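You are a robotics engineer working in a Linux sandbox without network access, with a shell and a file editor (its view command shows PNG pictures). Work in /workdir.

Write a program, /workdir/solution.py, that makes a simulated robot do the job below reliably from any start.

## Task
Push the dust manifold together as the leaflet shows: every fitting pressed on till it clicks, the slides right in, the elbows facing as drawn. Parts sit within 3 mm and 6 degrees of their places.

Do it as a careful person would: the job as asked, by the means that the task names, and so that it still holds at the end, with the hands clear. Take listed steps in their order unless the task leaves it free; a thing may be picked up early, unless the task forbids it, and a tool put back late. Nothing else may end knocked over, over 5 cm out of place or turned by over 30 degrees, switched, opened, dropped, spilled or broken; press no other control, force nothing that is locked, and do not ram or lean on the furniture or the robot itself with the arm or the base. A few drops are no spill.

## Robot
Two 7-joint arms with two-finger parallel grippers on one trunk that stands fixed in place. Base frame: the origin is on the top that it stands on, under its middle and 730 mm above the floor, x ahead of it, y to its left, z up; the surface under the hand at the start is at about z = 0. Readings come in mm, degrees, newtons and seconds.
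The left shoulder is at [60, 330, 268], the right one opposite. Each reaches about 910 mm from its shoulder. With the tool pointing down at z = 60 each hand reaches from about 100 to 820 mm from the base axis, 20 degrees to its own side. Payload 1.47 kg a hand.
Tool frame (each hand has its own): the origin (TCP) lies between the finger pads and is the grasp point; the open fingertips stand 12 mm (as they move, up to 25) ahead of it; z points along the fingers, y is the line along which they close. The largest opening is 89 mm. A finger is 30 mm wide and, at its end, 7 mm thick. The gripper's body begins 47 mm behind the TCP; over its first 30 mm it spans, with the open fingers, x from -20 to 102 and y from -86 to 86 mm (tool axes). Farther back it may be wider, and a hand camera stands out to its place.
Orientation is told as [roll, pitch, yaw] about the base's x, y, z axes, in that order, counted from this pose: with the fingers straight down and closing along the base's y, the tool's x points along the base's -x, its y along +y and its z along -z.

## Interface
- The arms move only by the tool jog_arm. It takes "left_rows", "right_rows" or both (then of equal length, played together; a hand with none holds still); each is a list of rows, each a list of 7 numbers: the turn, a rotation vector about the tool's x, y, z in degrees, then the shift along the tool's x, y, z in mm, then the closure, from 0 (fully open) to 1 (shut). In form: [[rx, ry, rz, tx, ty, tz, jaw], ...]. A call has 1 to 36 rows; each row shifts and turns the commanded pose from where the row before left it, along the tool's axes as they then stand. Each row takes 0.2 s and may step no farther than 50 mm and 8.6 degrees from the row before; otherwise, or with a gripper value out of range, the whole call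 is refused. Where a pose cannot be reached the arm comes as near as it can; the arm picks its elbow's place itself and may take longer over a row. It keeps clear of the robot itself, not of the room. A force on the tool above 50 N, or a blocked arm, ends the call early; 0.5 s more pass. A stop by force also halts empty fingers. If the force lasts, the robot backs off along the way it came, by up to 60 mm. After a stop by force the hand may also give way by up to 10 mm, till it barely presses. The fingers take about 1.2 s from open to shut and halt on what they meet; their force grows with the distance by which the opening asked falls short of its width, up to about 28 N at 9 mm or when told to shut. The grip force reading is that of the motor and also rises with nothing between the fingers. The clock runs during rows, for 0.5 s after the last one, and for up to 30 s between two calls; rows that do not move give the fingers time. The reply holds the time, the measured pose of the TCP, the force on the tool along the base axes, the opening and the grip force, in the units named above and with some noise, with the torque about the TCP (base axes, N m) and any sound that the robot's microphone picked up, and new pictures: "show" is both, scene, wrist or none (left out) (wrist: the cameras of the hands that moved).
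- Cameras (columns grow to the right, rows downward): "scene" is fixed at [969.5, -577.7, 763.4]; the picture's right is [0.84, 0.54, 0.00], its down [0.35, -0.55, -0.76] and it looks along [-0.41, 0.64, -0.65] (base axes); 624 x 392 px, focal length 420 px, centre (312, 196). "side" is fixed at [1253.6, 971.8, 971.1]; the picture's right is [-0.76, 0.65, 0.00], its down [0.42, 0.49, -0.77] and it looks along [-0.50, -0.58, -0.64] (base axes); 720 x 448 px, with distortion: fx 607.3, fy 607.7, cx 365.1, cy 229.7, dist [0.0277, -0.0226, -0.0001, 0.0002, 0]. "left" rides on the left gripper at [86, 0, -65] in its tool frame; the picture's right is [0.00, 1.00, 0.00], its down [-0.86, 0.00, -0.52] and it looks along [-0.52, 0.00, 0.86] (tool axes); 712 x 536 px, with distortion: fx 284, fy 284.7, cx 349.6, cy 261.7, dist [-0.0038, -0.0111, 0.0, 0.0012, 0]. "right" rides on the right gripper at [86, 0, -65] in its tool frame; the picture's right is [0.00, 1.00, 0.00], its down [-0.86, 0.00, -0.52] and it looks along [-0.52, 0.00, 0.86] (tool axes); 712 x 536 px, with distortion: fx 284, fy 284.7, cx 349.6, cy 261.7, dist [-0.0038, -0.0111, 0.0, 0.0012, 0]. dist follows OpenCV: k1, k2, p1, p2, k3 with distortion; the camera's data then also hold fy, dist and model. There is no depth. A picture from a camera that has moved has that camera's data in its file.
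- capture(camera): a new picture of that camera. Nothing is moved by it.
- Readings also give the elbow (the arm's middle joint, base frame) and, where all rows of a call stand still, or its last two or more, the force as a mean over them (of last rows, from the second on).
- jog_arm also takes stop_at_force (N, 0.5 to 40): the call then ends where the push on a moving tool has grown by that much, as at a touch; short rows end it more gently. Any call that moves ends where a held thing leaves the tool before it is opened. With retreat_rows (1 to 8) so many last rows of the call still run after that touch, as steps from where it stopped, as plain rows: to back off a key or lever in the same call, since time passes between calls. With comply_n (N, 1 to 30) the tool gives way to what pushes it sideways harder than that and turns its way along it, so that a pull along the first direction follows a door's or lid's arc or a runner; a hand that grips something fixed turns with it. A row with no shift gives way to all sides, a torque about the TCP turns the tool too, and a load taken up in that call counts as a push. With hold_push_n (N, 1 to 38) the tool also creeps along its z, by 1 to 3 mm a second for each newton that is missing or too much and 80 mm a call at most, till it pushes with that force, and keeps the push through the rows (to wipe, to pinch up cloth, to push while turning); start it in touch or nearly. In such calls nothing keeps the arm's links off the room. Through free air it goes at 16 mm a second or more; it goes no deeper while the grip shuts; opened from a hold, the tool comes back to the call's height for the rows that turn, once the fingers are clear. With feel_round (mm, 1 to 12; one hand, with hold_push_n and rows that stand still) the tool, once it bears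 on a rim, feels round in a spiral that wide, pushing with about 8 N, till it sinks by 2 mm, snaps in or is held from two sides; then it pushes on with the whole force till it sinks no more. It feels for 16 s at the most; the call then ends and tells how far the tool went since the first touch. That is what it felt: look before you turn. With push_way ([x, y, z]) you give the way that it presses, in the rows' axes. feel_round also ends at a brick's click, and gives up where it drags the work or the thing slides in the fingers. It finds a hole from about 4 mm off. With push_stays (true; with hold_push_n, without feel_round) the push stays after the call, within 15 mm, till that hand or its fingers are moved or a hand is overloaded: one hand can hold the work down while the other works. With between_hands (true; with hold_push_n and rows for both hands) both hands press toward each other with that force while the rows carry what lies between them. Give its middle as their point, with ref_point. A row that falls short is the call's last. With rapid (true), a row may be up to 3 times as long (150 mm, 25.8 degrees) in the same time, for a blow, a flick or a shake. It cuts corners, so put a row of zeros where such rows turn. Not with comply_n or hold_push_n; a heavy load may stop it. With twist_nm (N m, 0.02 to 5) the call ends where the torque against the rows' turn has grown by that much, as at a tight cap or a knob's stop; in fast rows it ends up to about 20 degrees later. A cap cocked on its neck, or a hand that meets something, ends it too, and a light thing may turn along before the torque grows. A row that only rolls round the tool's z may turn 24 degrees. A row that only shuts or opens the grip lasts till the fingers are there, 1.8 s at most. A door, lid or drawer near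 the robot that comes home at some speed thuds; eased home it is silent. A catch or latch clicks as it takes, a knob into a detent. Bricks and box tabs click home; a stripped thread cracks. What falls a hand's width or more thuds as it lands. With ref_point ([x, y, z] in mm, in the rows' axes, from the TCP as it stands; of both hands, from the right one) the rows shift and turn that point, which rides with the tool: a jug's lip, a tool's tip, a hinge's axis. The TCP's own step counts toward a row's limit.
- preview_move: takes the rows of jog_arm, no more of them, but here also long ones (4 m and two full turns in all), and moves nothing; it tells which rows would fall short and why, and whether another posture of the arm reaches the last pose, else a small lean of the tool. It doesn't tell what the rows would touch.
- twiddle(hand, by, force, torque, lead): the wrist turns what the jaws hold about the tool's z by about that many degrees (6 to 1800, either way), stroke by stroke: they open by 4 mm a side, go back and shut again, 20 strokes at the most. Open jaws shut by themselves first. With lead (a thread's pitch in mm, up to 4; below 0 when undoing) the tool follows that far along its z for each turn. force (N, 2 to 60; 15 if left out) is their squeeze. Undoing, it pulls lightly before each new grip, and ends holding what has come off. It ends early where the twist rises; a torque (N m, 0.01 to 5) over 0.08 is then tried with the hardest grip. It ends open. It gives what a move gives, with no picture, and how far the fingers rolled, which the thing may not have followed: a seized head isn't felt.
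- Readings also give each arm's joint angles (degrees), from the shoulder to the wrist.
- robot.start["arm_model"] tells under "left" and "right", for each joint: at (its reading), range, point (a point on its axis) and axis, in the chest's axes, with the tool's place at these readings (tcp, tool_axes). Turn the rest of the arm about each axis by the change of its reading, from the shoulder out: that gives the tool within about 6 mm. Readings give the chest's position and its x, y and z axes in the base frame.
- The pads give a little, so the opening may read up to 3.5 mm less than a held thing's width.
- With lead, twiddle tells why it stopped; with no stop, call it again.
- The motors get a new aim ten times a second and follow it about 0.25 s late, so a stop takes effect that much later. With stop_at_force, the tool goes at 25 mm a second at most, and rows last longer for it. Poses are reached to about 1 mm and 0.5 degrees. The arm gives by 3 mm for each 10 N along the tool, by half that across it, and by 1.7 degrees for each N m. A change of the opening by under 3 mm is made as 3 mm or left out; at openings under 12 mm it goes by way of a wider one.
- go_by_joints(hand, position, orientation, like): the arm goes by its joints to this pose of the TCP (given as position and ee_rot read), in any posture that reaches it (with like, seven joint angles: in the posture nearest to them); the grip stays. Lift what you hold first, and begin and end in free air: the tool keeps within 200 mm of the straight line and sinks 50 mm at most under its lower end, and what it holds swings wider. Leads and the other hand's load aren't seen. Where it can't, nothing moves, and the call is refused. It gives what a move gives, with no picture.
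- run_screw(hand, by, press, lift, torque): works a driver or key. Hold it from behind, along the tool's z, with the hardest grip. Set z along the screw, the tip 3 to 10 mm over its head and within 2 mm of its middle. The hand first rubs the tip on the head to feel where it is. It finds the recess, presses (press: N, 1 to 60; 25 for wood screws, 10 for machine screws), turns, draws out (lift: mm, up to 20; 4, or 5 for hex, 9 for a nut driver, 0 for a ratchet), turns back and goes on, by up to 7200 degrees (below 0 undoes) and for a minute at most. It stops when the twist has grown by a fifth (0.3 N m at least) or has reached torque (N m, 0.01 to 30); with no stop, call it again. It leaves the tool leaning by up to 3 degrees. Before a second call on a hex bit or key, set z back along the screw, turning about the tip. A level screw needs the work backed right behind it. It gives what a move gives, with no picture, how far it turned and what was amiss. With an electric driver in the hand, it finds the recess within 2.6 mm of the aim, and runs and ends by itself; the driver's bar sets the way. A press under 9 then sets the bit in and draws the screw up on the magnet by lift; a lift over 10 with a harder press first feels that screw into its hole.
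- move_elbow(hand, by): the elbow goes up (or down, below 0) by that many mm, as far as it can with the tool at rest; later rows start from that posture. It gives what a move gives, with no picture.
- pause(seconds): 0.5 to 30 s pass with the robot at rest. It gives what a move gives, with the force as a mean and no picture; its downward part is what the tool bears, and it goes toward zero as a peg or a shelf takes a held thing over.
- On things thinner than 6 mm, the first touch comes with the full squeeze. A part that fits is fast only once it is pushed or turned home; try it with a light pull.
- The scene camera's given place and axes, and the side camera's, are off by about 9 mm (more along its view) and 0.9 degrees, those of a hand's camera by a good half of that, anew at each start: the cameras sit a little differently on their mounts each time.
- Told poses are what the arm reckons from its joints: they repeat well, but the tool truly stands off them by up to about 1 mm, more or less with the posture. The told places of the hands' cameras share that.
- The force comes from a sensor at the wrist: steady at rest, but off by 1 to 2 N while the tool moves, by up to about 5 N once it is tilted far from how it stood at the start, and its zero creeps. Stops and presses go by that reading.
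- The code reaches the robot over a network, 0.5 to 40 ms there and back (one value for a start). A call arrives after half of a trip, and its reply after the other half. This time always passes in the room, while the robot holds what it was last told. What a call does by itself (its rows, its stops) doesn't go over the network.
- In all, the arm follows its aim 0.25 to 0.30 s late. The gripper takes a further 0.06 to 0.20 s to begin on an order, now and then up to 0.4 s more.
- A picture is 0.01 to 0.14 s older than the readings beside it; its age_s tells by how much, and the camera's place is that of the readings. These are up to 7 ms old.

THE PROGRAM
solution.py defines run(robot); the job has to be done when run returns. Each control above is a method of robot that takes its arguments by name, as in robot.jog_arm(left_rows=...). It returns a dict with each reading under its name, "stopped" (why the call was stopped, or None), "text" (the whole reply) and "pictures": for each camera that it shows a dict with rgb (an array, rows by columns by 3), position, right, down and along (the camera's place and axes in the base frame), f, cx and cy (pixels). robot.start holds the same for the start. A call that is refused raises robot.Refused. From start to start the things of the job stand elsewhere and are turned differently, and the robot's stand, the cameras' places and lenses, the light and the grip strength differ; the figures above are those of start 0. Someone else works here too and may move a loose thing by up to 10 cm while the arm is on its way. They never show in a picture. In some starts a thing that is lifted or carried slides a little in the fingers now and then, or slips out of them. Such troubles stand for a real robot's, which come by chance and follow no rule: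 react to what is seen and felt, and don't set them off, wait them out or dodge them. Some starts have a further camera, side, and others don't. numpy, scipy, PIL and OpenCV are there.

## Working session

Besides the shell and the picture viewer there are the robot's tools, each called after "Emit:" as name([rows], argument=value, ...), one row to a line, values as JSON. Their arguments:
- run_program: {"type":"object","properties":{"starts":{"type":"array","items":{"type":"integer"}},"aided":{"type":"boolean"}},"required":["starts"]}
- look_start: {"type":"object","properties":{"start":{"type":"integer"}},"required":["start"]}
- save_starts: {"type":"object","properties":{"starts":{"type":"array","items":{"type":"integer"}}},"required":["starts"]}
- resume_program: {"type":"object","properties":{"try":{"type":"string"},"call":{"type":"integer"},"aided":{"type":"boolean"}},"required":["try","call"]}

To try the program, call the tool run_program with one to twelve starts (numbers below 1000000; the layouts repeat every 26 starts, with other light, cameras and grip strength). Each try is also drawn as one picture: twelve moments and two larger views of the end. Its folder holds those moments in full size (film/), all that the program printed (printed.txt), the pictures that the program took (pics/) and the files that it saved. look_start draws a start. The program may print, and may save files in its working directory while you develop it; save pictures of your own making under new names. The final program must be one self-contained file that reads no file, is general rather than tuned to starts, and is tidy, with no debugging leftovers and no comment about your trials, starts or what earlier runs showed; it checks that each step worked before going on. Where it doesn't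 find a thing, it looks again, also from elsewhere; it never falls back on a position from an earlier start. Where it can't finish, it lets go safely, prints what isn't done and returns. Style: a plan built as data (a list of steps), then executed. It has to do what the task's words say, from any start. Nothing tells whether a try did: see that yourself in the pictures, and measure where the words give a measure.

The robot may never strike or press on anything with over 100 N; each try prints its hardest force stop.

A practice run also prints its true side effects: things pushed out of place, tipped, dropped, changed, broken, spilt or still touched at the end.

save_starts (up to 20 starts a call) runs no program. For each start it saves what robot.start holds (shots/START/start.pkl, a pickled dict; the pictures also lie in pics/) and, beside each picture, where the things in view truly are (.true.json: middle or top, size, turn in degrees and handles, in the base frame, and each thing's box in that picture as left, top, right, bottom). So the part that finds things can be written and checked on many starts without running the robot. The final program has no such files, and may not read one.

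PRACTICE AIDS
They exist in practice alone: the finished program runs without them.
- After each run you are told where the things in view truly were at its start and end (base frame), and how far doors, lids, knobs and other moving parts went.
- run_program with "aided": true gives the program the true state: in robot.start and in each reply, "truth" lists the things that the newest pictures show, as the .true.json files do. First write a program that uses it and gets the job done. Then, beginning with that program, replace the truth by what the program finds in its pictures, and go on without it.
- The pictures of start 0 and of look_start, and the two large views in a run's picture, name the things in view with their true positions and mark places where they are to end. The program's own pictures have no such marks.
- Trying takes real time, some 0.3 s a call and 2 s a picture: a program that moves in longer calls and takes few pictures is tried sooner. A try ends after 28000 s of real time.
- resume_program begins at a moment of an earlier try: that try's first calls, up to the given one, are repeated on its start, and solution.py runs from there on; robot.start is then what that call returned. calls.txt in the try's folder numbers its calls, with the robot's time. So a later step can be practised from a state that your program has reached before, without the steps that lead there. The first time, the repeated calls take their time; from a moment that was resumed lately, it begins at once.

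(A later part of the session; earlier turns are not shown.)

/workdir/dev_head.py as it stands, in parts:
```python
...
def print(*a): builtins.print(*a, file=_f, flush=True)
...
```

Emit:
run_program(starts=[243,246,247,250])

```text
start 243: the program ran to its end; ended at 1564 s after 994 calls; force stops 0; side effects: none; picture: runs/044_start243/film.png
truly, at the start (base frame, mm): dust manifold chamber middle [409.0, 51.0, 39.0], turned 48.0 degrees; red gate slide middle [370.0, -241.0, 20.0], turned -126.0 degrees; yellow gate slide middle [223.0, -367.0, 20.0], turned 133.0 degrees; blue gate slide middle [291.0, -256.0, 20.0], turned 46.0 degrees; red blast gate middle [221.0, -189.0, 31.0], turned 46.0 degrees; large riser pipe middle [823.0, 277.0, 30.0], turned 34.0 degrees; large pipe elbow middle [753.0, 249.0, 29.0], turned 152.0 degrees; yellow blast gate middle [257.0, -113.0, 31.0], turned -144.0 degrees; medium riser pipe middle [530.0, 249.0, 26.0], turned -33.0 degrees; medium pipe elbow middle [724.0, 159.0, 26.0], turned 96.0 degrees; blue blast gate middle [156.0, -131.0, 31.0], turned -180.0 degrees; small riser pipe middle [702.0, 334.0, 24.0], turned -103.0 degrees; small pipe elbow middle [857.0, 214.0, 23.0], turned 178.0 degrees; green blanking cap middle [179.0, -314.0, 19.0], turned 39.0 degrees; vacuum hose adaptor middle [32.0, -227.0, 23.0], turned -118.0 degrees; manifold leaflet middle [206.0, 208.0, 99.0], turned 59.0 degrees
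truly, at the end (base frame, mm): dust manifold chamber middle [409.0, 51.0, 39.0], turned 48.0 degrees; red gate slide middle [384.0, -60.0, 93.0], turned 47.0 degrees; yellow gate slide middle [454.0, 18.0, 93.0], turned 48.0 degrees; blue gate slide middle [521.0, 93.0, 93.0], turned 49.0 degrees; red blast gate middle [374.0, -51.0, 85.0], turned 48.0 degrees; large riser pipe middle [374.0, -51.0, 134.0], turned 63.0 degrees; large pipe elbow middle [370.0, -55.0, 195.0], turned 49.0 degrees; yellow blast gate middle [444.0, 27.0, 85.0], turned 48.0 degrees; medium riser pipe middle [444.0, 27.0, 127.0], turned -57.0 degrees; medium pipe elbow middle [448.0, 23.0, 176.0], turned 48.0 degrees; blue blast gate middle [511.0, 102.0, 85.0], turned 48.0 degrees; small riser pipe middle [511.0, 102.0, 119.0], turned 82.0 degrees; small pipe elbow middle [514.0, 106.0, 157.0], turned 49.0 degrees; green blanking cap middle [337.0, 49.0, 73.0], turned -21.0 degrees; vacuum hose adaptor middle [411.0, 131.0, 96.0], turned -34.0 degrees
The manifold is complete.

start 246: the program ran to its end; ended at 1587 s after 1022 calls; force stops 0; side effects: none; picture: runs/044_start246/film.png
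truly, at the start (base frame, mm): dust manifold chamber middle [447.0, -10.0, 39.0], turned -2.0 degrees; red gate slide middle [509.0, -279.0, 20.0], turned -4.0 degrees; yellow gate slide middle [335.0, -402.0, 20.0], turned 40.0 degrees; blue gate slide middle [502.0, -372.0, 20.0], turned 175.0 degrees; red blast gate middle [437.0, -363.0, 31.0], turned 90.0 degrees; large riser pipe middle [546.0, 190.0, 30.0], turned 87.0 degrees; large pipe elbow middle [458.0, 421.0, 21.0], turned 168.0 degrees; yellow blast gate middle [609.0, -302.0, 27.0], turned -171.0 degrees; medium riser pipe middle [467.0, 180.0, 26.0], turned 100.0 degrees; medium pipe elbow middle [473.0, 252.0, 26.0], turned 121.0 degrees; blue blast gate middle [400.0, -297.0, 31.0], turned 172.0 degrees; small riser pipe middle [493.0, 334.0, 24.0], turned 172.0 degrees; small pipe elbow middle [507.0, 423.0, 16.0], turned -39.0 degrees; green blanking cap middle [337.0, -304.0, 19.0], turned 90.0 degrees; vacuum hose adaptor middle [309.0, -232.0, 26.0], turned 90.0 degrees; pipe fitting board middle [453.0, 267.0, 11.0], turned 99.0 degrees
truly, at the end (base frame, mm): dust manifold chamber middle [447.0, -10.0, 39.0], turned -2.0 degrees; red gate slide middle [345.0, -62.0, 93.0], turned -1.0 degrees; yellow gate slide middle [450.0, -65.0, 93.0], turned -2.0 degrees; blue gate slide middle [550.0, -68.0, 93.0], turned -2.0 degrees; red blast gate middle [346.0, -49.0, 85.0], turned -1.0 degrees; large riser pipe middle [346.0, -49.0, 134.0], turned 44.0 degrees; large pipe elbow middle [340.0, -49.0, 195.0], turned -3.0 degrees; yellow blast gate middle [451.0, -52.0, 85.0], turned -2.0 degrees; medium riser pipe middle [451.0, -52.0, 127.0], turned -120.0 degrees; medium pipe elbow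 middle [450.0, -58.0, 176.0], turned -2.0 degrees; blue blast gate middle [550.0, -54.0, 85.0], turned -2.0 degrees; small riser pipe middle [550.0, -54.0, 119.0], turned -175.0 degrees; small pipe elbow middle [556.0, -55.0, 157.0], turned -2.0 degrees; green blanking cap middle [398.0, 44.0, 73.0], turned -113.0 degrees; vacuum hose adaptor middle [508.0, 41.0, 96.0], turned -137.0 degrees
The manifold is complete.

start 247: the program ran to its end; ended at 1550 s after 1048 calls; force stops 0; side effects: none; picture: runs/044_start247/film.png
truly, at the start (base frame, mm): dust manifold chamber middle [548.0, 292.0, 39.0], turned 22.0 degrees; red gate slide middle [610.0, 74.0, 20.0], turned -157.0 degrees; yellow gate slide middle [711.0, -122.0, 19.0], turned 153.0 degrees; blue gate slide middle [648.0, -21.0, 20.0], turned -151.0 degrees; red blast gate middle [619.0, -124.0, 31.0], turned 17.0 degrees; large riser pipe middle [599.0, 724.0, 26.0], turned 155.0 degrees; large pipe elbow middle [526.0, 524.0, 29.0], turned 46.0 degrees; yellow blast gate middle [518.0, 3.0, 31.0], turned 138.0 degrees; medium riser pipe middle [670.0, 576.0, 27.0], turned -140.0 degrees; medium pipe elbow middle [599.0, 570.0, 26.0], turned 127.0 degrees; blue blast gate middle [541.0, 88.0, 31.0], turned 1.0 degrees; small riser pipe middle [464.0, 721.0, 19.0], turned 178.0 degrees; small pipe elbow middle [663.0, 698.0, 23.0], turned -74.0 degrees; green blanking cap middle [400.0, 77.0, 19.0], turned -4.0 degrees; vacuum hose adaptor middle [409.0, -53.0, 32.0], turned 177.0 degrees; blast gate board middle [550.0, -25.0, 5.0], turned 90.0 degrees
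truly, at the end (base frame, mm): dust manifold chamber middle [548.0, 292.0, 39.0], turned 22.0 degrees; red gate slide middle [475.0, 204.0, 93.0], turned 21.0 degrees; yellow gate slide middle [573.0, 243.0, 93.0], turned 21.0 degrees; blue gate slide middle [666.0, 279.0, 93.0], turned 22.0 degrees; red blast gate middle [470.0, 217.0, 85.0], turned 22.0 degrees; large riser pipe middle [470.0, 217.0, 134.0], turned 172.0 degrees; large pipe elbow middle [465.0, 214.0, 195.0], turned 22.0 degrees; yellow blast gate middle [568.0, 255.0, 85.0], turned 22.0 degrees; medium riser pipe middle [568.0, 255.0, 127.0], turned -73.0 degrees; medium pipe elbow middle [570.0, 250.0, 176.0], turned 21.0 degrees; blue blast gate middle [661.0, 292.0, 85.0], turned 21.0 degrees; small riser pipe middle [661.0, 292.0, 119.0], turned -92.0 degrees; small pipe elbow middle [666.0, 294.0, 157.0], turned 26.0 degrees; green blanking cap middle [482.0, 322.0, 73.0], turned 50.0 degrees; vacuum hose adaptor middle [585.0, 363.0, 96.0], turned 178.0 degrees
The manifold is complete.

start 250: the program ran to its end; ended at 1396 s after 937 calls; force stops 0; side effects: none; picture: runs/044_start250/film.png
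truly, at the start (base frame, mm): dust manifold chamber middle [507.0, 94.0, 39.0], turned -3.0 degrees; red gate slide middle [620.0, -92.0, 20.0], turned 62.0 degrees; yellow gate slide middle [606.0, -266.0, 20.0], turned 122.0 degrees; blue gate slide middle [567.0, -186.0, 20.0], turned -46.0 degrees; red blast gate middle [333.0, -305.0, 27.0], turned -1.0 degrees; large riser pipe middle [670.0, 407.0, 27.0], turned -104.0 degrees; large pipe elbow middle [492.0, 439.0, 29.0], turned 53.0 degrees; yellow blast gate middle [479.0, -77.0, 31.0], turned -71.0 degrees; medium riser pipe middle [442.0, 354.0, 27.0], turned -81.0 degrees; medium pipe elbow middle [546.0, 414.0, 37.0], turned 92.0 degrees; blue blast gate middle [431.0, -357.0, 21.0], turned 2.0 degrees; small riser pipe middle [663.0, 292.0, 15.0], turned -15.0 degrees; small pipe elbow middle [619.0, 501.0, 23.0], turned -131.0 degrees; green blanking cap middle [341.0, -155.0, 19.0], turned -170.0 degrees; vacuum hose adaptor middle [429.0, -219.0, 31.0], turned -123.0 degrees; pipe fitting board middle [499.0, 475.0, 11.0], turned 90.0 degrees
truly, at the end (base frame, mm): dust manifold chamber middle [507.0, 94.0, 39.0], turned -3.0 degrees; red gate slide middle [405.0, 44.0, 93.0], turned -2.0 degrees; yellow gate slide middle [509.0, 39.0, 93.0], turned -3.0 degrees; blue gate slide middle [610.0, 33.0, 93.0], turned -3.0 degrees; red blast gate middle [405.0, 57.0, 85.0], turned -3.0 degrees; large riser pipe middle [405.0, 57.0, 134.0], turned -120.0 degrees; large pipe elbow middle [399.0, 58.0, 195.0], turned -4.0 degrees; yellow blast gate middle [510.0, 52.0, 85.0], turned -3.0 degrees; medium riser pipe middle [510.0, 52.0, 127.0], turned -104.0 degrees; medium pipe elbow middle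 [510.0, 46.0, 176.0], turned -3.0 degrees; blue blast gate middle [610.0, 46.0, 85.0], turned -3.0 degrees; small riser pipe middle [610.0, 46.0, 119.0], turned 133.0 degrees; small pipe elbow middle [616.0, 46.0, 157.0], turned -3.0 degrees; green blanking cap middle [460.0, 148.0, 73.0], turned 168.0 degrees; vacuum hose adaptor middle [570.0, 143.0, 96.0], turned 118.0 degrees
The manifold is complete.
```

```bash
cd /workdir; ls runs/044_start247; for d in runs/044*; do echo $d; cat $d/printed.txt | head; awk '{print $4}' $d/calls.txt | sort | uniq -c | tr '\n' ' '; echo; awk 'NF>4' $d/calls.txt | cut -c1-200 | head -10; done
```

```text
calls.txt
film
film.png
pics
printed.txt
solution.py
runs/044_start243
The manifold is complete.
    174 capture     324 go_by_joints     495 jog_arm       1 pause 
runs/044_start246
The manifold is complete.
    172 capture     283 go_by_joints     567 jog_arm 
runs/044_start247
The manifold is complete.
    178 capture     271 go_by_joints     598 jog_arm       1 pause 
runs/044_start250
The manifold is complete.
    158 capture     258 go_by_joints     521 jog_arm 
```

View /workdir/runs/044_start247/film.png

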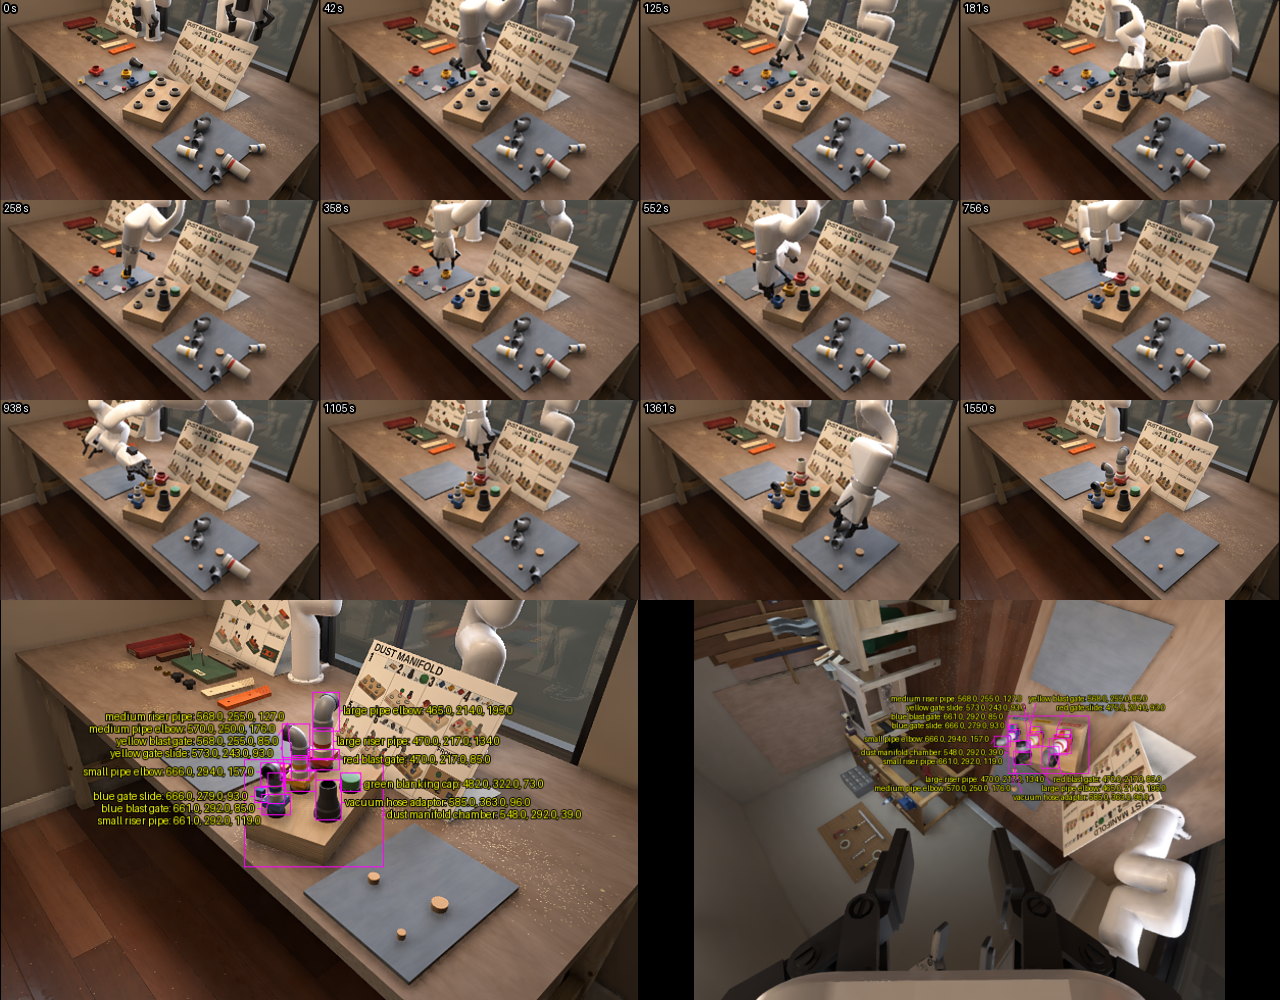

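```bash
cd /workdir && grep -n "pause" -B8 -A6 src/e_arm.py | cut -c1-140; for s in 243 247; do grep -B3 -A6 pause runs/044_start$s/calls.txt | tr '\n' ';'; echo; ls runs/044_start$s/pics | head -4; done
```

```text
164-        try:
165-            self.reading = getattr(self.robot, control)(**arguments)
166-        except self.robot.Refused as refusal:
167-            raise Halt(f"{control} was refused: {refusal}") from None
168-        self.clicks += any(sound in str(self.reading.get("heard")) for sound in ("snap", "click"))
169-        stopped = self.reading["stopped"]
170-        if "left the tool" in str(stopped):
171-            # The fingers are still closing; only once they are at rest does the opening tell whether they hold anything.
172:            self.reading = self.robot.pause(seconds=1.5)
173-        return stopped
174-
175-
176-class Arm:
177-    """One arm. Its load is what it carries, as balls in the tool's frame; its claim is room that it is about to need,
178-    and its trail holds the postures by which it came."""
345 592.9 s jog_arm;346 594.1 s jog_arm;347 596.7 s jog_arm;348 598.7 s pause;349 600.7 s go_by_joints;350 604.7 s go_by_joints;351 607.8 s go_by_joints;352 607.8 s capture;353 609.5 s go_by_joints;354 610.4 s go_by_joints;
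000_left.json
000_left.png
000_right.json
000_right.png
690 1001.4 s jog_arm;691 1002.3 s jog_arm;692 1003.7 s jog_arm;693 1005.8 s pause;694 1010.2 s go_by_joints;695 1010.2 s capture;696 1013.3 s go_by_joints;697 1013.4 s capture;698 1022.2 s jog_arm;699 1025.2 s go_by_joints;
000_left.json
000_left.png
000_right.json
000_right.png
```

```bash
cd /workdir && cat > slipview.py <<'E'
import sys,glob,os,cv2,numpy as np
out=[]
for run in sys.argv[1:]:
    L=[l.split() for l in open(f'runs/{run}/calls.txt')]
    pics=sorted(p for p in glob.glob(f'runs/{run}/pics/*.png') if not os.path.basename(p).startswith('000'))
    caps=[i for i,l in enumerate(L) if l[-1]=='capture']
    for i,l in enumerate(L):
        if l[-1]=='pause':
            k=np.searchsorted(caps,i)
            print(run,l,[os.path.basename(p) for p in pics[k-1:k+2]],len(pics),len(caps))
            out.append(np.hstack([cv2.resize(cv2.imread(p),(427,322)) for p in pics[k-1:k+2]]))
if out: cv2.imwrite('v/slips.png',np.vstack(out))
E
python slipview.py 044_start243 044_start247
```

```text
044_start243 ['348', '598.7', 's', 'pause'] ['336_left.png', '341_left.png', '342_right.png'] 174 174
044_start247 ['693', '1005.8', 's', 'pause'] ['615_left.png', '617_left.png', '620_left.png'] 178 178
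```

View /workdir/v/slips.png

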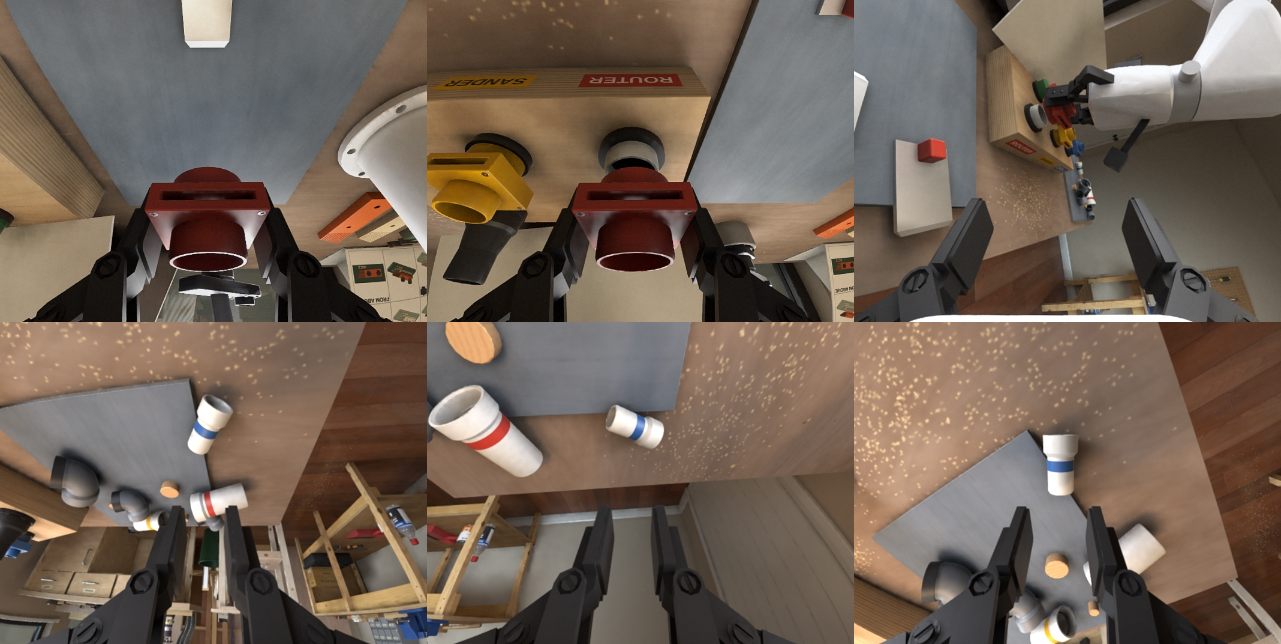

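```bash
cd /workdir && sed -i "s/if not os.path.basename(p).startswith('000'))/if not os.path.basename(p).startswith('000'))\n    pics.sort(key=lambda p:int(os.path.basename(p).split('_')[0]))/" slipview.py && python slipview.py 044_start247
```

```text
044_start247 ['693', '1005.8', 's', 'pause'] ['735_left.png', '745_left.png', '747_left.png'] 178 178
```

View /workdir/v/slips.png

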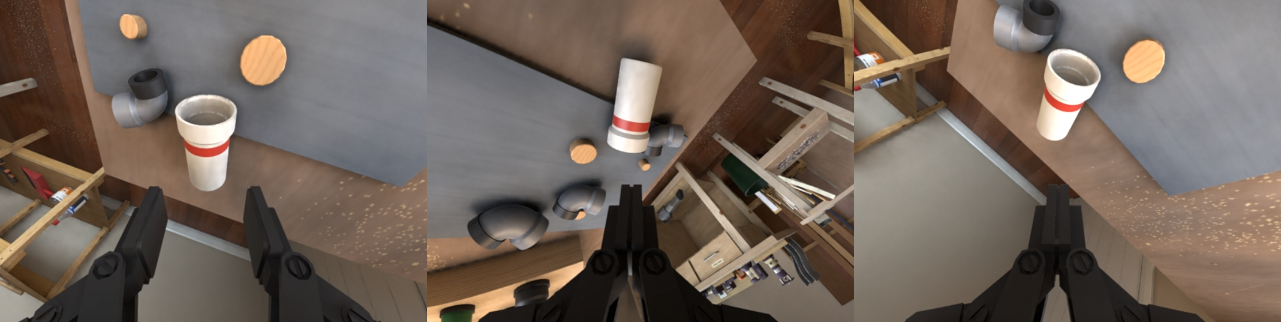

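Emit:
run_program(starts=[251,244,248,252])

```text
start 251: the program ran to its end; ended at 1538 s after 979 calls; force stops 0; side effects: none; picture: runs/045_start251/film.png
truly, at the start (base frame, mm): dust manifold chamber middle [420.0, -21.0, 39.0], turned 90.0 degrees; red gate slide middle [558.0, -247.0, 20.0], turned -158.0 degrees; yellow gate slide middle [607.0, -432.0, 20.0], turned -157.0 degrees; blue gate slide middle [580.0, -364.0, 20.0], turned -92.0 degrees; red blast gate middle [460.0, -343.0, 31.0], turned 93.0 degrees; large riser pipe middle [561.0, 248.0, 30.0], turned -33.0 degrees; large pipe elbow middle [498.0, 380.0, 29.0], turned -6.0 degrees; yellow blast gate middle [456.0, -258.0, 31.0], turned 93.0 degrees; medium riser pipe middle [436.0, 197.0, 27.0], turned -62.0 degrees; medium pipe elbow middle [534.0, 190.0, 27.0], turned 45.0 degrees; blue blast gate middle [436.0, -421.0, 31.0], turned 118.0 degrees; small riser pipe middle [410.0, 287.0, 24.0], turned -27.0 degrees; small pipe elbow middle [586.0, 398.0, 23.0], turned 79.0 degrees; green blanking cap middle [389.0, -246.0, 19.0], turned -26.0 degrees; vacuum hose adaptor middle [328.0, -425.0, 31.0], turned 88.0 degrees; pipe fitting board middle [459.0, 291.0, 11.0], turned 92.0 degrees
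truly, at the end (base frame, mm): dust manifold chamber middle [420.0, -21.0, 39.0], turned 90.0 degrees; red gate slide middle [475.0, -122.0, 93.0], turned 90.0 degrees; yellow gate slide middle [475.0, -17.0, 93.0], turned 90.0 degrees; blue gate slide middle [476.0, 83.0, 93.0], turned 89.0 degrees; red blast gate middle [462.0, -121.0, 85.0], turned 90.0 degrees; large riser pipe middle [462.0, -121.0, 134.0], turned -164.0 degrees; large pipe elbow middle [462.0, -127.0, 195.0], turned 89.0 degrees; yellow blast gate middle [462.0, -16.0, 85.0], turned 90.0 degrees; medium riser pipe middle [462.0, -16.0, 127.0], turned -80.0 degrees; medium pipe elbow middle [468.0, -16.0, 176.0], turned 91.0 degrees; blue blast gate middle [462.0, 84.0, 85.0], turned 90.0 degrees; small riser pipe middle [462.0, 84.0, 119.0], turned 66.0 degrees; small pipe elbow middle [463.0, 90.0, 157.0], turned 89.0 degrees; green blanking cap middle [368.0, -71.0, 73.0], turned 2.0 degrees; vacuum hose adaptor middle [368.0, 39.0, 96.0], turned -105.0 degrees
The manifold is complete.

start 244: the program ran to its end; ended at 1503 s after 1012 calls; force stops 0; side effects: none; picture: runs/045_start244/film.png
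truly, at the start (base frame, mm): dust manifold chamber middle [460.0, 130.0, 39.0], turned 90.0 degrees; red gate slide middle [642.0, -101.0, 20.0], turned -173.0 degrees; yellow gate slide middle [640.0, -301.0, 20.0], turned -43.0 degrees; blue gate slide middle [664.0, -195.0, 17.0], turned -146.0 degrees; red blast gate middle [535.0, -102.0, 31.0], turned 81.0 degrees; large riser pipe middle [374.0, 410.0, 31.0], turned -171.0 degrees; large pipe elbow middle [468.0, 512.0, 29.0], turned 24.0 degrees; yellow blast gate middle [397.0, -306.0, 31.0], turned 163.0 degrees; medium riser pipe middle [458.0, 342.0, 27.0], turned -96.0 degrees; medium pipe elbow middle [562.0, 367.0, 26.0], turned 110.0 degrees; blue blast gate middle [546.0, -266.0, 31.0], turned 5.0 degrees; small riser pipe middle [657.0, 387.0, 19.0], turned -96.0 degrees; small pipe elbow middle [642.0, 470.0, 23.0], turned 94.0 degrees; green blanking cap middle [406.0, -79.0, 19.0], turned 116.0 degrees; vacuum hose adaptor middle [378.0, -159.0, 31.0], turned 91.0 degrees; manifold leaflet middle [214.0, 60.0, 133.0], turned 90.0 degrees
truly, at the end (base frame, mm): dust manifold chamber middle [460.0, 130.0, 39.0], turned 90.0 degrees; red gate slide middle [515.0, 30.0, 93.0], turned 90.0 degrees; yellow gate slide middle [515.0, 135.0, 93.0], turned 90.0 degrees; blue gate slide middle [516.0, 235.0, 93.0], turned 89.0 degrees; red blast gate middle [502.0, 30.0, 85.0], turned 90.0 degrees; large riser pipe middle [502.0, 30.0, 134.0], turned -136.0 degrees; large pipe elbow middle [502.0, 24.0, 195.0], turned 90.0 degrees; yellow blast gate middle [502.0, 135.0, 85.0], turned 90.0 degrees; medium riser pipe middle [502.0, 135.0, 127.0], turned -40.0 degrees; medium pipe elbow middle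 [508.0, 135.0, 176.0], turned 90.0 degrees; blue blast gate middle [502.0, 235.0, 85.0], turned 90.0 degrees; small riser pipe middle [502.0, 235.0, 119.0], turned 83.0 degrees; small pipe elbow middle [502.0, 241.0, 157.0], turned 90.0 degrees; green blanking cap middle [408.0, 80.0, 73.0], turned 138.0 degrees; vacuum hose adaptor middle [408.0, 190.0, 96.0], turned -97.0 degrees
The manifold is complete.

start 248: the program ran to its end; ended at 1612 s after 1045 calls; force stops 0; side effects: none; picture: runs/045_start248/film.png
truly, at the start (base frame, mm): dust manifold chamber middle [410.0, -20.0, 39.0], turned 90.0 degrees; red gate slide middle [592.0, -208.0, 20.0], turned 58.0 degrees; yellow gate slide middle [553.0, -406.0, 20.0], turned -105.0 degrees; blue gate slide middle [531.0, -319.0, 20.0], turned -89.0 degrees; red blast gate middle [458.0, -328.0, 31.0], turned 91.0 degrees; large riser pipe middle [557.0, 317.0, 30.0], turned 87.0 degrees; large pipe elbow middle [399.0, 286.0, 29.0], turned -110.0 degrees; yellow blast gate middle [369.0, -215.0, 31.0], turned 90.0 degrees; medium riser pipe middle [339.0, 274.0, 27.0], turned 73.0 degrees; medium pipe elbow middle [460.0, 150.0, 18.0], turned -94.0 degrees; blue blast gate middle [448.0, -482.0, 26.0], turned 37.0 degrees; small riser pipe middle [456.0, 423.0, 20.0], turned 41.0 degrees; small pipe elbow middle [558.0, 380.0, 23.0], turned 45.0 degrees; green blanking cap middle [310.0, -287.0, 19.0], turned -102.0 degrees; vacuum hose adaptor middle [303.0, -355.0, 27.0], turned 118.0 degrees; manifold leaflet middle [166.0, -8.0, 133.0], turned 91.0 degrees
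truly, at the end (base frame, mm): dust manifold chamber middle [410.0, -20.0, 39.0], turned 90.0 degrees; red gate slide middle [465.0, -120.0, 93.0], turned 90.0 degrees; yellow gate slide middle [465.0, -16.0, 93.0], turned 89.0 degrees; blue gate slide middle [466.0, 84.0, 93.0], turned 90.0 degrees; red blast gate middle [451.0, -121.0, 85.0], turned 90.0 degrees; large riser pipe middle [451.0, -121.0, 134.0], turned 135.0 degrees; large pipe elbow middle [451.0, -126.0, 195.0], turned 89.0 degrees; yellow blast gate middle [452.0, -16.0, 85.0], turned 90.0 degrees; medium riser pipe middle [452.0, -16.0, 127.0], turned -154.0 degrees; medium pipe elbow middle [458.0, -16.0, 176.0], turned 90.0 degrees; blue blast gate middle [452.0, 84.0, 85.0], turned 90.0 degrees; small riser pipe middle [452.0, 84.0, 119.0], turned 74.0 degrees; small pipe elbow middle [452.0, 90.0, 157.0], turned 90.0 degrees; green blanking cap middle [357.0, -70.0, 73.0], turned -119.0 degrees; vacuum hose adaptor middle [358.0, 40.0, 96.0], turned -127.0 degrees
The manifold is complete.

start 252: the program ran to its end; ended at 1928 s after 1182 calls; force stops 0; side effects: none; picture: runs/045_start252/film.png
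truly, at the start (base frame, mm): dust manifold chamber middle [486.0, 277.0, 39.0], turned -94.0 degrees; red gate slide middle [672.0, 72.0, 20.0], turned -101.0 degrees; yellow gate slide middle [676.0, -112.0, 20.0], turned -15.0 degrees; blue gate slide middle [641.0, -11.0, 20.0], turned -3.0 degrees; red blast gate middle [524.0, -79.0, 31.0], turned -10.0 degrees; large riser pipe middle [686.0, 703.0, 28.0], turned 125.0 degrees; large pipe elbow middle [552.0, 649.0, 41.0], turned 86.0 degrees; yellow blast gate middle [514.0, 28.0, 31.0], turned -173.0 degrees; medium riser pipe middle [458.0, 695.0, 27.0], turned -155.0 degrees; medium pipe elbow middle [590.0, 532.0, 37.0], turned 86.0 degrees; blue blast gate middle [524.0, -156.0, 31.0], turned 68.0 degrees; small riser pipe middle [449.0, 604.0, 24.0], turned 122.0 degrees; small pipe elbow middle [613.0, 663.0, 23.0], turned -124.0 degrees; green blanking cap middle [404.0, -6.0, 19.0], turned -110.0 degrees; vacuum hose adaptor middle [390.0, -81.0, 28.0], turned 117.0 degrees; blast gate board middle [541.0, -36.0, 5.0], turned 94.0 degrees
truly, at the end (base frame, mm): dust manifold chamber middle [487.0, 277.0, 39.0], turned -94.0 degrees; red gate slide middle [439.0, 381.0, 93.0], turned -94.0 degrees; yellow gate slide middle [430.0, 276.0, 93.0], turned -94.0 degrees; blue gate slide middle [424.0, 176.0, 93.0], turned -94.0 degrees; red blast gate middle [452.0, 380.0, 85.0], turned -94.0 degrees; large riser pipe middle [452.0, 380.0, 134.0], turned 116.0 degrees; large pipe elbow middle [452.0, 385.0, 195.0], turned -94.0 degrees; yellow blast gate middle [444.0, 275.0, 85.0], turned -93.0 degrees; medium riser pipe middle [444.0, 275.0, 127.0], turned 86.0 degrees; medium pipe elbow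 middle [438.0, 275.0, 176.0], turned -94.0 degrees; blue blast gate middle [437.0, 175.0, 85.0], turned -94.0 degrees; small riser pipe middle [437.0, 175.0, 119.0], turned -84.0 degrees; small pipe elbow middle [437.0, 169.0, 157.0], turned -94.0 degrees; green blanking cap middle [542.0, 323.0, 73.0], turned -131.0 degrees; vacuum hose adaptor middle [534.0, 213.0, 96.0], turned -79.0 degrees
The manifold is complete.
```

```bash
cd /workdir; grep -c pause runs/045*/calls.txt; python slipview.py 045_start251 045_start244 045_start248 045_start252; python - <<'E'
import cv2,numpy as np
ims=[cv2.imread(f'/workdir/runs/045_start{s}/film.png')[600:,:640] for s in (251,244,248,252)]
cv2.imwrite('/workdir/v/ends.png',np.vstack([np.hstack(ims[:2]),np.hstack(ims[2:])]))
E
```

```text
runs/045_start244/calls.txt:2
runs/045_start248/calls.txt:0
runs/045_start251/calls.txt:3
runs/045_start252/calls.txt:0
045_start251 ['871', '1343.8', 's', 'pause'] ['923_left.png', '929_left.png', '933_left.png'] 181 181
045_start251 ['873', '1346.3', 's', 'pause'] ['923_left.png', '929_left.png', '933_left.png'] 181 181
045_start251 ['893', '1395.1', 's', 'pause'] ['939_left.png', '949_left.png', '951_left.png'] 181 181
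045_start244 ['61', '129.1', 's', 'pause'] ['065_right.png', '077_right.png', '080_right.png'] 177 177
045_start244 ['332', '549.9', 's', 'pause'] ['369_right.png', '376_right.png', '378_right.png'] 177 177
```

View /workdir/v/ends.png

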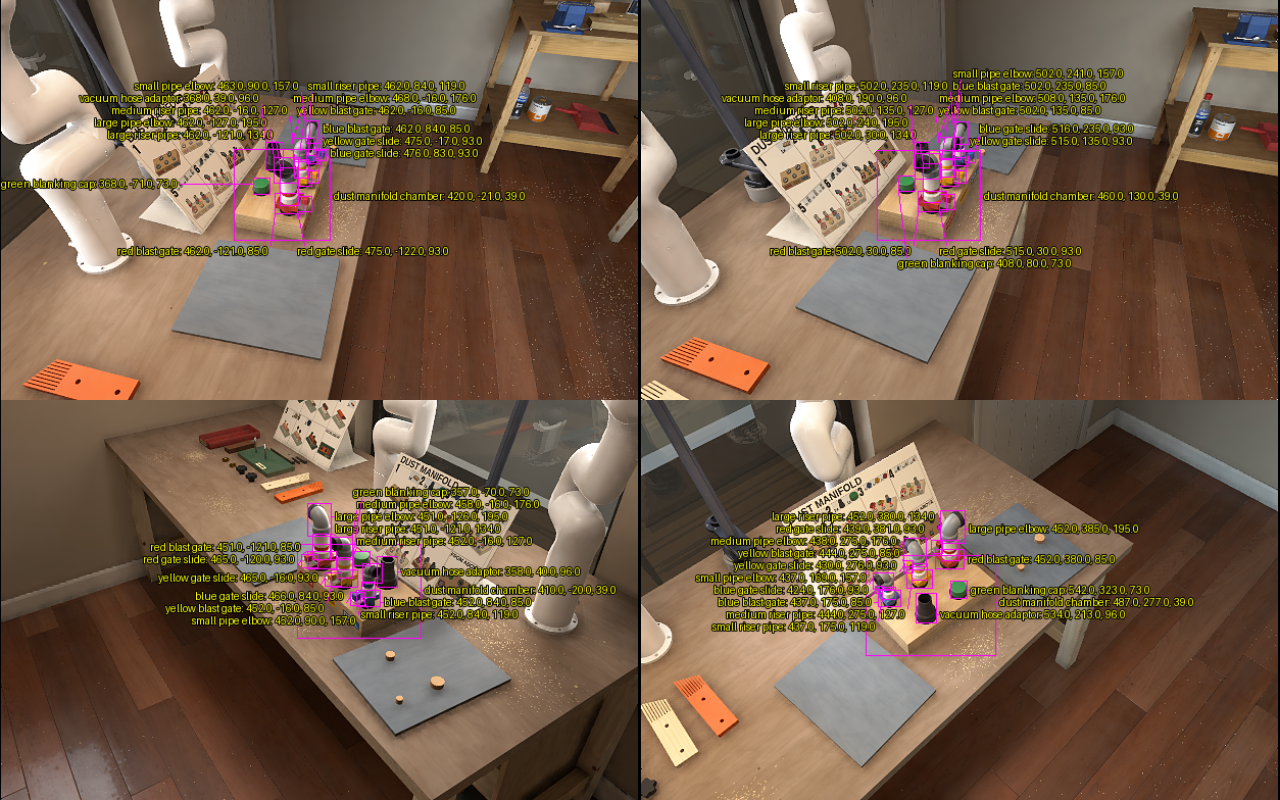

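View /workdir/v/slips.png

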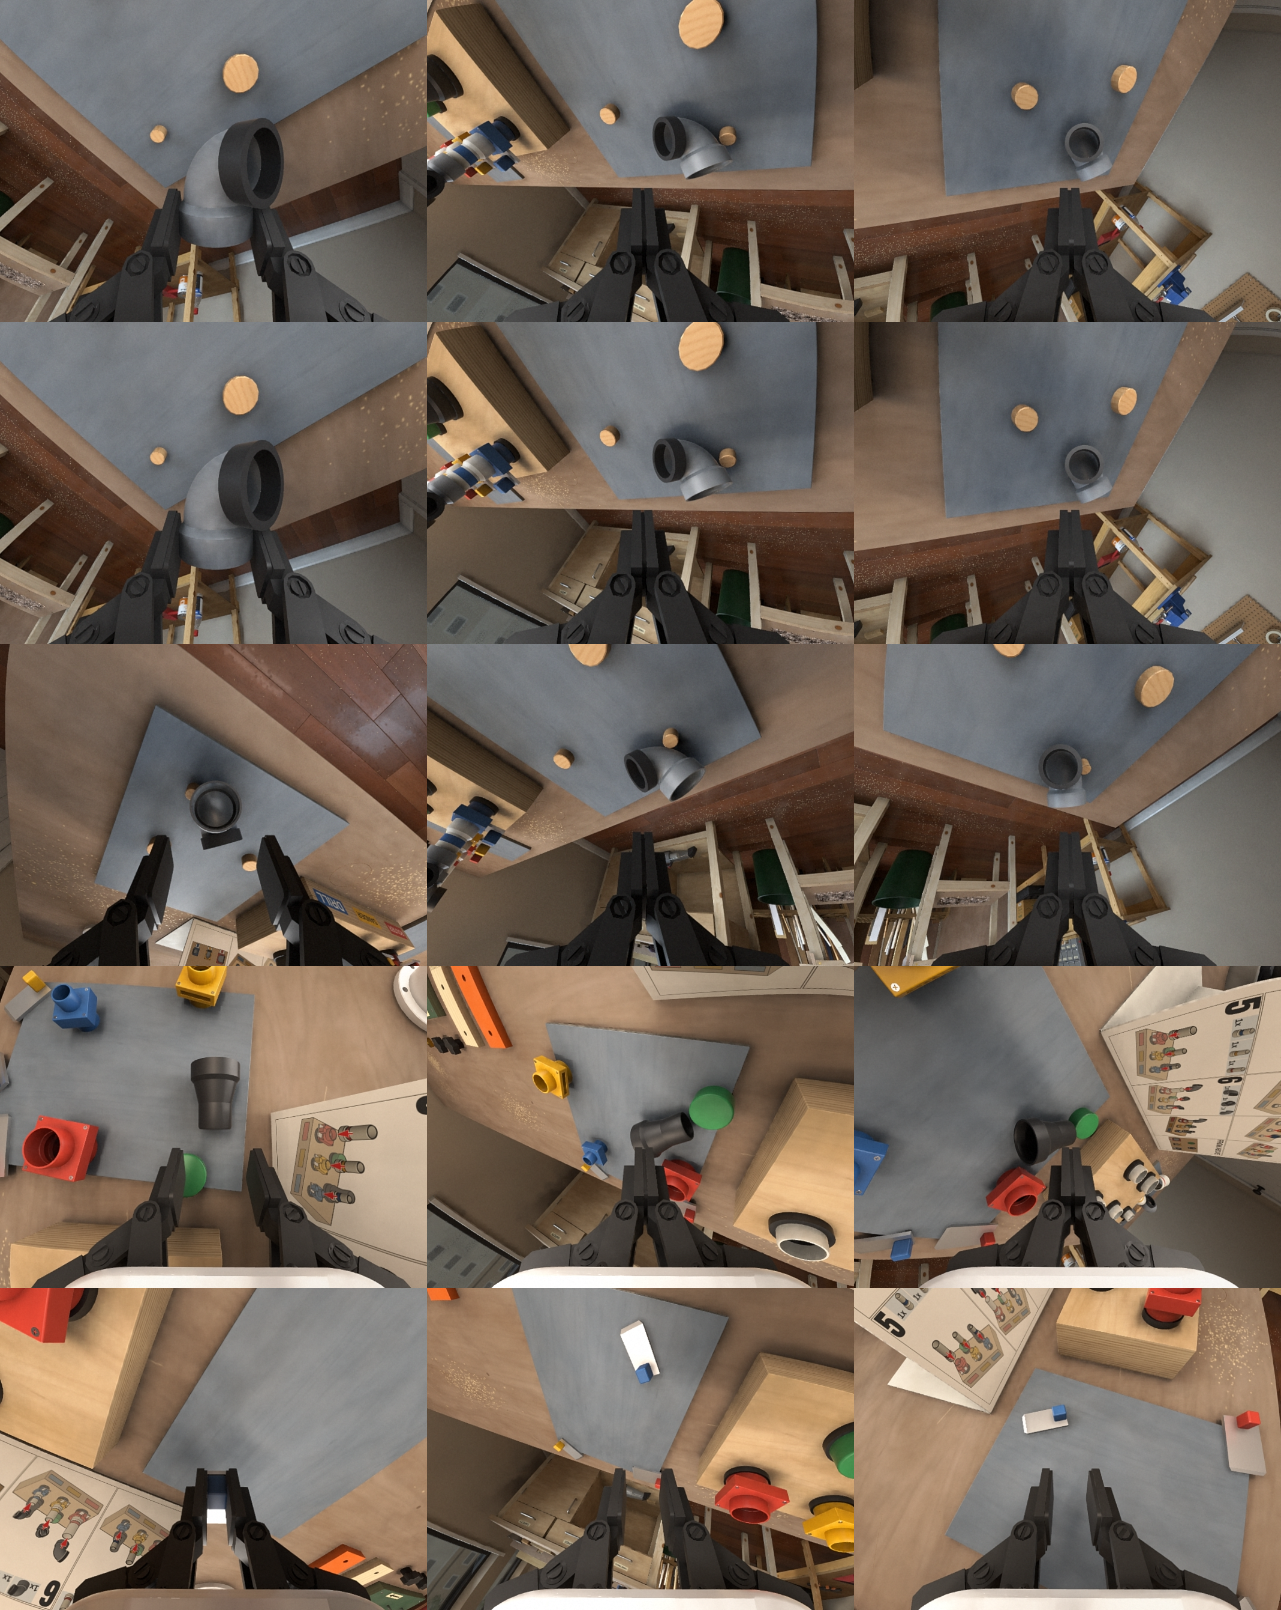

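Emit:
run_program(starts=[253,254,259,258])

```text
start 253: the program ran to its end; ended at 1422 s after 962 calls; force stops 0; side effects: none; picture: runs/046_start253/film.png
truly, at the start (base frame, mm): dust manifold chamber middle [495.0, 269.0, 39.0], turned 92.0 degrees; red gate slide middle [649.0, 60.0, 20.0], turned 90.0 degrees; yellow gate slide middle [669.0, -106.0, 20.0], turned -113.0 degrees; blue gate slide middle [667.0, -42.0, 20.0], turned 97.0 degrees; red blast gate middle [553.0, -50.0, 31.0], turned 60.0 degrees; large riser pipe middle [374.0, 504.0, 28.0], turned -161.0 degrees; large pipe elbow middle [536.0, 707.0, 29.0], turned -111.0 degrees; yellow blast gate middle [545.0, 60.0, 31.0], turned 90.0 degrees; medium riser pipe middle [504.0, 502.0, 27.0], turned 144.0 degrees; medium pipe elbow middle [592.0, 573.0, 26.0], turned -166.0 degrees; blue blast gate middle [573.0, -131.0, 31.0], turned 39.0 degrees; small riser pipe middle [517.0, 560.0, 23.0], turned 130.0 degrees; small pipe elbow middle [709.0, 713.0, 14.0], turned -46.0 degrees; green blanking cap middle [451.0, 4.0, 19.0], turned 119.0 degrees; vacuum hose adaptor middle [348.0, -207.0, 23.0], turned 65.0 degrees; blast gate board middle [550.0, -25.0, 5.0], turned 90.0 degrees
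truly, at the end (base frame, mm): dust manifold chamber middle [495.0, 269.0, 39.0], turned 92.0 degrees; red gate slide middle [554.0, 171.0, 93.0], turned 92.0 degrees; yellow gate slide middle [550.0, 276.0, 93.0], turned 92.0 degrees; blue gate slide middle [547.0, 376.0, 93.0], turned 92.0 degrees; red blast gate middle [541.0, 171.0, 85.0], turned 92.0 degrees; large riser pipe middle [541.0, 171.0, 134.0], turned -166.0 degrees; large pipe elbow middle [541.0, 165.0, 195.0], turned 92.0 degrees; yellow blast gate middle [537.0, 276.0, 85.0], turned 92.0 degrees; medium riser pipe middle [537.0, 276.0, 127.0], turned 137.0 degrees; medium pipe elbow middle [543.0, 276.0, 176.0], turned 92.0 degrees; blue blast gate middle [534.0, 376.0, 85.0], turned 92.0 degrees; small riser pipe middle [534.0, 376.0, 119.0], turned 91.0 degrees; small pipe elbow middle [534.0, 381.0, 157.0], turned 93.0 degrees; green blanking cap middle [445.0, 218.0, 73.0], turned 131.0 degrees; vacuum hose adaptor middle [441.0, 328.0, 96.0], turned -101.0 degrees
The manifold is complete.

start 254: the program ran to its end; ended at 1494 s after 983 calls; force stops 0; side effects: none; picture: runs/046_start254/film.png
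truly, at the start (base frame, mm): dust manifold chamber middle [540.0, 270.0, 39.0], turned 92.0 degrees; red gate slide middle [647.0, 41.0, 20.0], turned 87.0 degrees; yellow gate slide middle [669.0, -115.0, 20.0], turned 52.0 degrees; blue gate slide middle [666.0, -21.0, 20.0], turned -114.0 degrees; red blast gate middle [538.0, -38.0, 31.0], turned 87.0 degrees; large riser pipe middle [720.0, 517.0, 27.0], turned -38.0 degrees; large pipe elbow middle [538.0, 725.0, 20.0], turned -32.0 degrees; yellow blast gate middle [505.0, 55.0, 31.0], turned -107.0 degrees; medium riser pipe middle [400.0, 500.0, 25.0], turned 104.0 degrees; medium pipe elbow middle [598.0, 522.0, 37.0], turned 91.0 degrees; blue blast gate middle [588.0, -151.0, 31.0], turned 155.0 degrees; small riser pipe middle [640.0, 577.0, 24.0], turned 15.0 degrees; small pipe elbow middle [624.0, 650.0, 23.0], turned 87.0 degrees; green blanking cap middle [386.0, -152.0, 16.0], turned -121.0 degrees; vacuum hose adaptor middle [429.0, -32.0, 31.0], turned 16.0 degrees; blast gate board middle [543.0, -38.0, 5.0], turned 87.0 degrees
truly, at the end (base frame, mm): dust manifold chamber middle [540.0, 270.0, 39.0], turned 92.0 degrees; red gate slide middle [598.0, 172.0, 93.0], turned 92.0 degrees; yellow gate slide middle [595.0, 277.0, 93.0], turned 92.0 degrees; blue gate slide middle [593.0, 376.0, 93.0], turned 91.0 degrees; red blast gate middle [585.0, 171.0, 85.0], turned 92.0 degrees; large riser pipe middle [585.0, 171.0, 134.0], turned 109.0 degrees; large pipe elbow middle [585.0, 165.0, 195.0], turned 90.0 degrees; yellow blast gate middle [582.0, 276.0, 85.0], turned 92.0 degrees; medium riser pipe middle [582.0, 276.0, 127.0], turned -121.0 degrees; medium pipe elbow middle [588.0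, 276.0, 176.0], turned 92.0 degrees; blue blast gate middle [579.0, 376.0, 85.0], turned 92.0 degrees; small riser pipe middle [579.0, 376.0, 119.0], turned 91.0 degrees; small pipe elbow middle [579.0, 382.0, 157.0], turned 92.0 degrees; green blanking cap middle [489.0, 218.0, 73.0], turned -118.0 degrees; vacuum hose adaptor middle [486.0, 328.0, 96.0], turned 76.0 degrees
The manifold is complete.

start 259: the program ran to its end; ended at 1410 s after 936 calls; force stops 0; side effects: none; picture: runs/046_start259/film.png
truly, at the start (base frame, mm): dust manifold chamber middle [496.0, 156.0, 39.0], turned -8.0 degrees; red gate slide middle [666.0, -149.0, 18.0], turned -6.0 degrees; yellow gate slide middle [637.0, -263.0, 20.0], turned -61.0 degrees; blue gate slide middle [594.0, -183.0, 20.0], turned 87.0 degrees; red blast gate middle [384.0, -249.0, 31.0], turned 120.0 degrees; large riser pipe middle [574.0, 394.0, 31.0], turned -80.0 degrees; large pipe elbow middle [461.0, 374.0, 29.0], turned 64.0 degrees; yellow blast gate middle [502.0, -94.0, 31.0], turned 87.0 degrees; medium riser pipe middle [484.0, 313.0, 26.0], turned -105.0 degrees; medium pipe elbow middle [552.0, 301.0, 27.0], turned -123.0 degrees; blue blast gate middle [592.0, -101.0, 31.0], turned 107.0 degrees; small riser pipe middle [440.0, 605.0, 15.0], turned -72.0 degrees; small pipe elbow middle [642.0, 472.0, 23.0], turned 168.0 degrees; green blanking cap middle [386.0, -139.0, 19.0], turned -28.0 degrees; vacuum hose adaptor middle [516.0, -264.0, 31.0], turned -45.0 degrees; blast gate board middle [502.0, -179.0, 5.0], turned 87.0 degrees
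truly, at the end (base frame, mm): dust manifold chamber middle [496.0, 156.0, 39.0], turned -8.0 degrees; red gate slide middle [389.0, 116.0, 93.0], turned -8.0 degrees; yellow gate slide middle [493.0, 101.0, 93.0], turned -9.0 degrees; blue gate slide middle [592.0, 86.0, 93.0], turned -8.0 degrees; red blast gate middle [391.0, 129.0, 85.0], turned -8.0 degrees; large riser pipe middle [391.0, 129.0, 134.0], turned -91.0 degrees; large pipe elbow middle [385.0, 130.0, 195.0], turned -8.0 degrees; yellow blast gate middle [495.0, 114.0, 85.0], turned -8.0 degrees; medium riser pipe middle [495.0, 114.0, 127.0], turned -99.0 degrees; medium pipe elbow middle [494.0, 108.0, 176.0], turned -7.0 degrees; blue blast gate middle [594.0, 100.0, 85.0], turned -8.0 degrees; small riser pipe middle [594.0, 100.0, 119.0], turned -126.0 degrees; small pipe elbow middle [600.0, 99.0, 157.0], turned -7.0 degrees; green blanking cap middle [454.0, 215.0, 73.0], turned -120.0 degrees; vacuum hose adaptor middle [562.0, 199.0, 96.0], turned -83.0 degrees
The manifold is complete.

start 258: the program ran to its end; ended at 1797 s after 1132 calls; force stops 0; side effects: none; picture: runs/046_start258/film.png
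truly, at the start (base frame, mm): dust manifold chamber middle [416.0, -46.0, 39.0], turned 132.0 degrees; red gate slide middle [635.0, -130.0, 20.0], turned 134.0 degrees; yellow gate slide middle [798.0, -231.0, 20.0], turned 70.0 degrees; blue gate slide middle [703.0, -175.0, 20.0], turned -30.0 degrees; red blast gate middle [634.0, -254.0, 31.0], turned -159.0 degrees; large riser pipe middle [8.0, 146.0, 30.0], turned -120.0 degrees; large pipe elbow middle [209.0, 146.0, 29.0], turned 87.0 degrees; yellow blast gate middle [542.0, -206.0, 31.0], turned 134.0 degrees; medium riser pipe middle [208.0, 45.0, 26.0], turned -150.0 degrees; medium pipe elbow middle [288.0, 151.0, 26.0], turned 165.0 degrees; blue blast gate middle [557.0, -351.0, 31.0], turned -172.0 degrees; small riser pipe middle [100.0, 19.0, 19.0], turned -59.0 degrees; small pipe elbow middle [189.0, 316.0, 23.0], turned -38.0 degrees; green blanking cap middle [481.0, -291.0, 19.0], turned 169.0 degrees; vacuum hose adaptor middle [568.0, -426.0, 28.0], turned 176.0 degrees; manifold leaflet middle [263.0, -303.0, 133.0], turned 133.0 degrees
truly, at the end (base frame, mm): dust manifold chamber middle [415.0, -46.0, 39.0], turned 132.0 degrees; red gate slide middle [524.0, -82.0, 93.0], turned 132.0 degrees; yellow gate slide middle [453.0, -4.0, 93.0], turned 132.0 degrees; blue gate slide middle [386.0, 69.0, 93.0], turned 133.0 degrees; red blast gate middle [514.0, -91.0, 85.0], turned 133.0 degrees; large riser pipe middle [514.0, -91.0, 134.0], turned -135.0 degrees; large pipe elbow middle [518.0, -96.0, 195.0], turned 132.0 degrees; yellow blast gate middle [443.0, -14.0, 85.0], turned 132.0 degrees; medium riser pipe middle [443.0, -14.0, 127.0], turned -93.0 degrees; medium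 pipe elbow middle [448.0, -10.0, 176.0], turned 132.0 degrees; blue blast gate middle [376.0, 60.0, 85.0], turned 132.0 degrees; small riser pipe middle [376.0, 60.0, 119.0], turned -63.0 degrees; small pipe elbow middle [372.0, 65.0, 157.0], turned 132.0 degrees; green blanking cap middle [411.0, -118.0, 73.0], turned 14.0 degrees; vacuum hose adaptor middle [337.0, -36.0, 96.0], turned -123.0 degrees
The manifold is complete.
```

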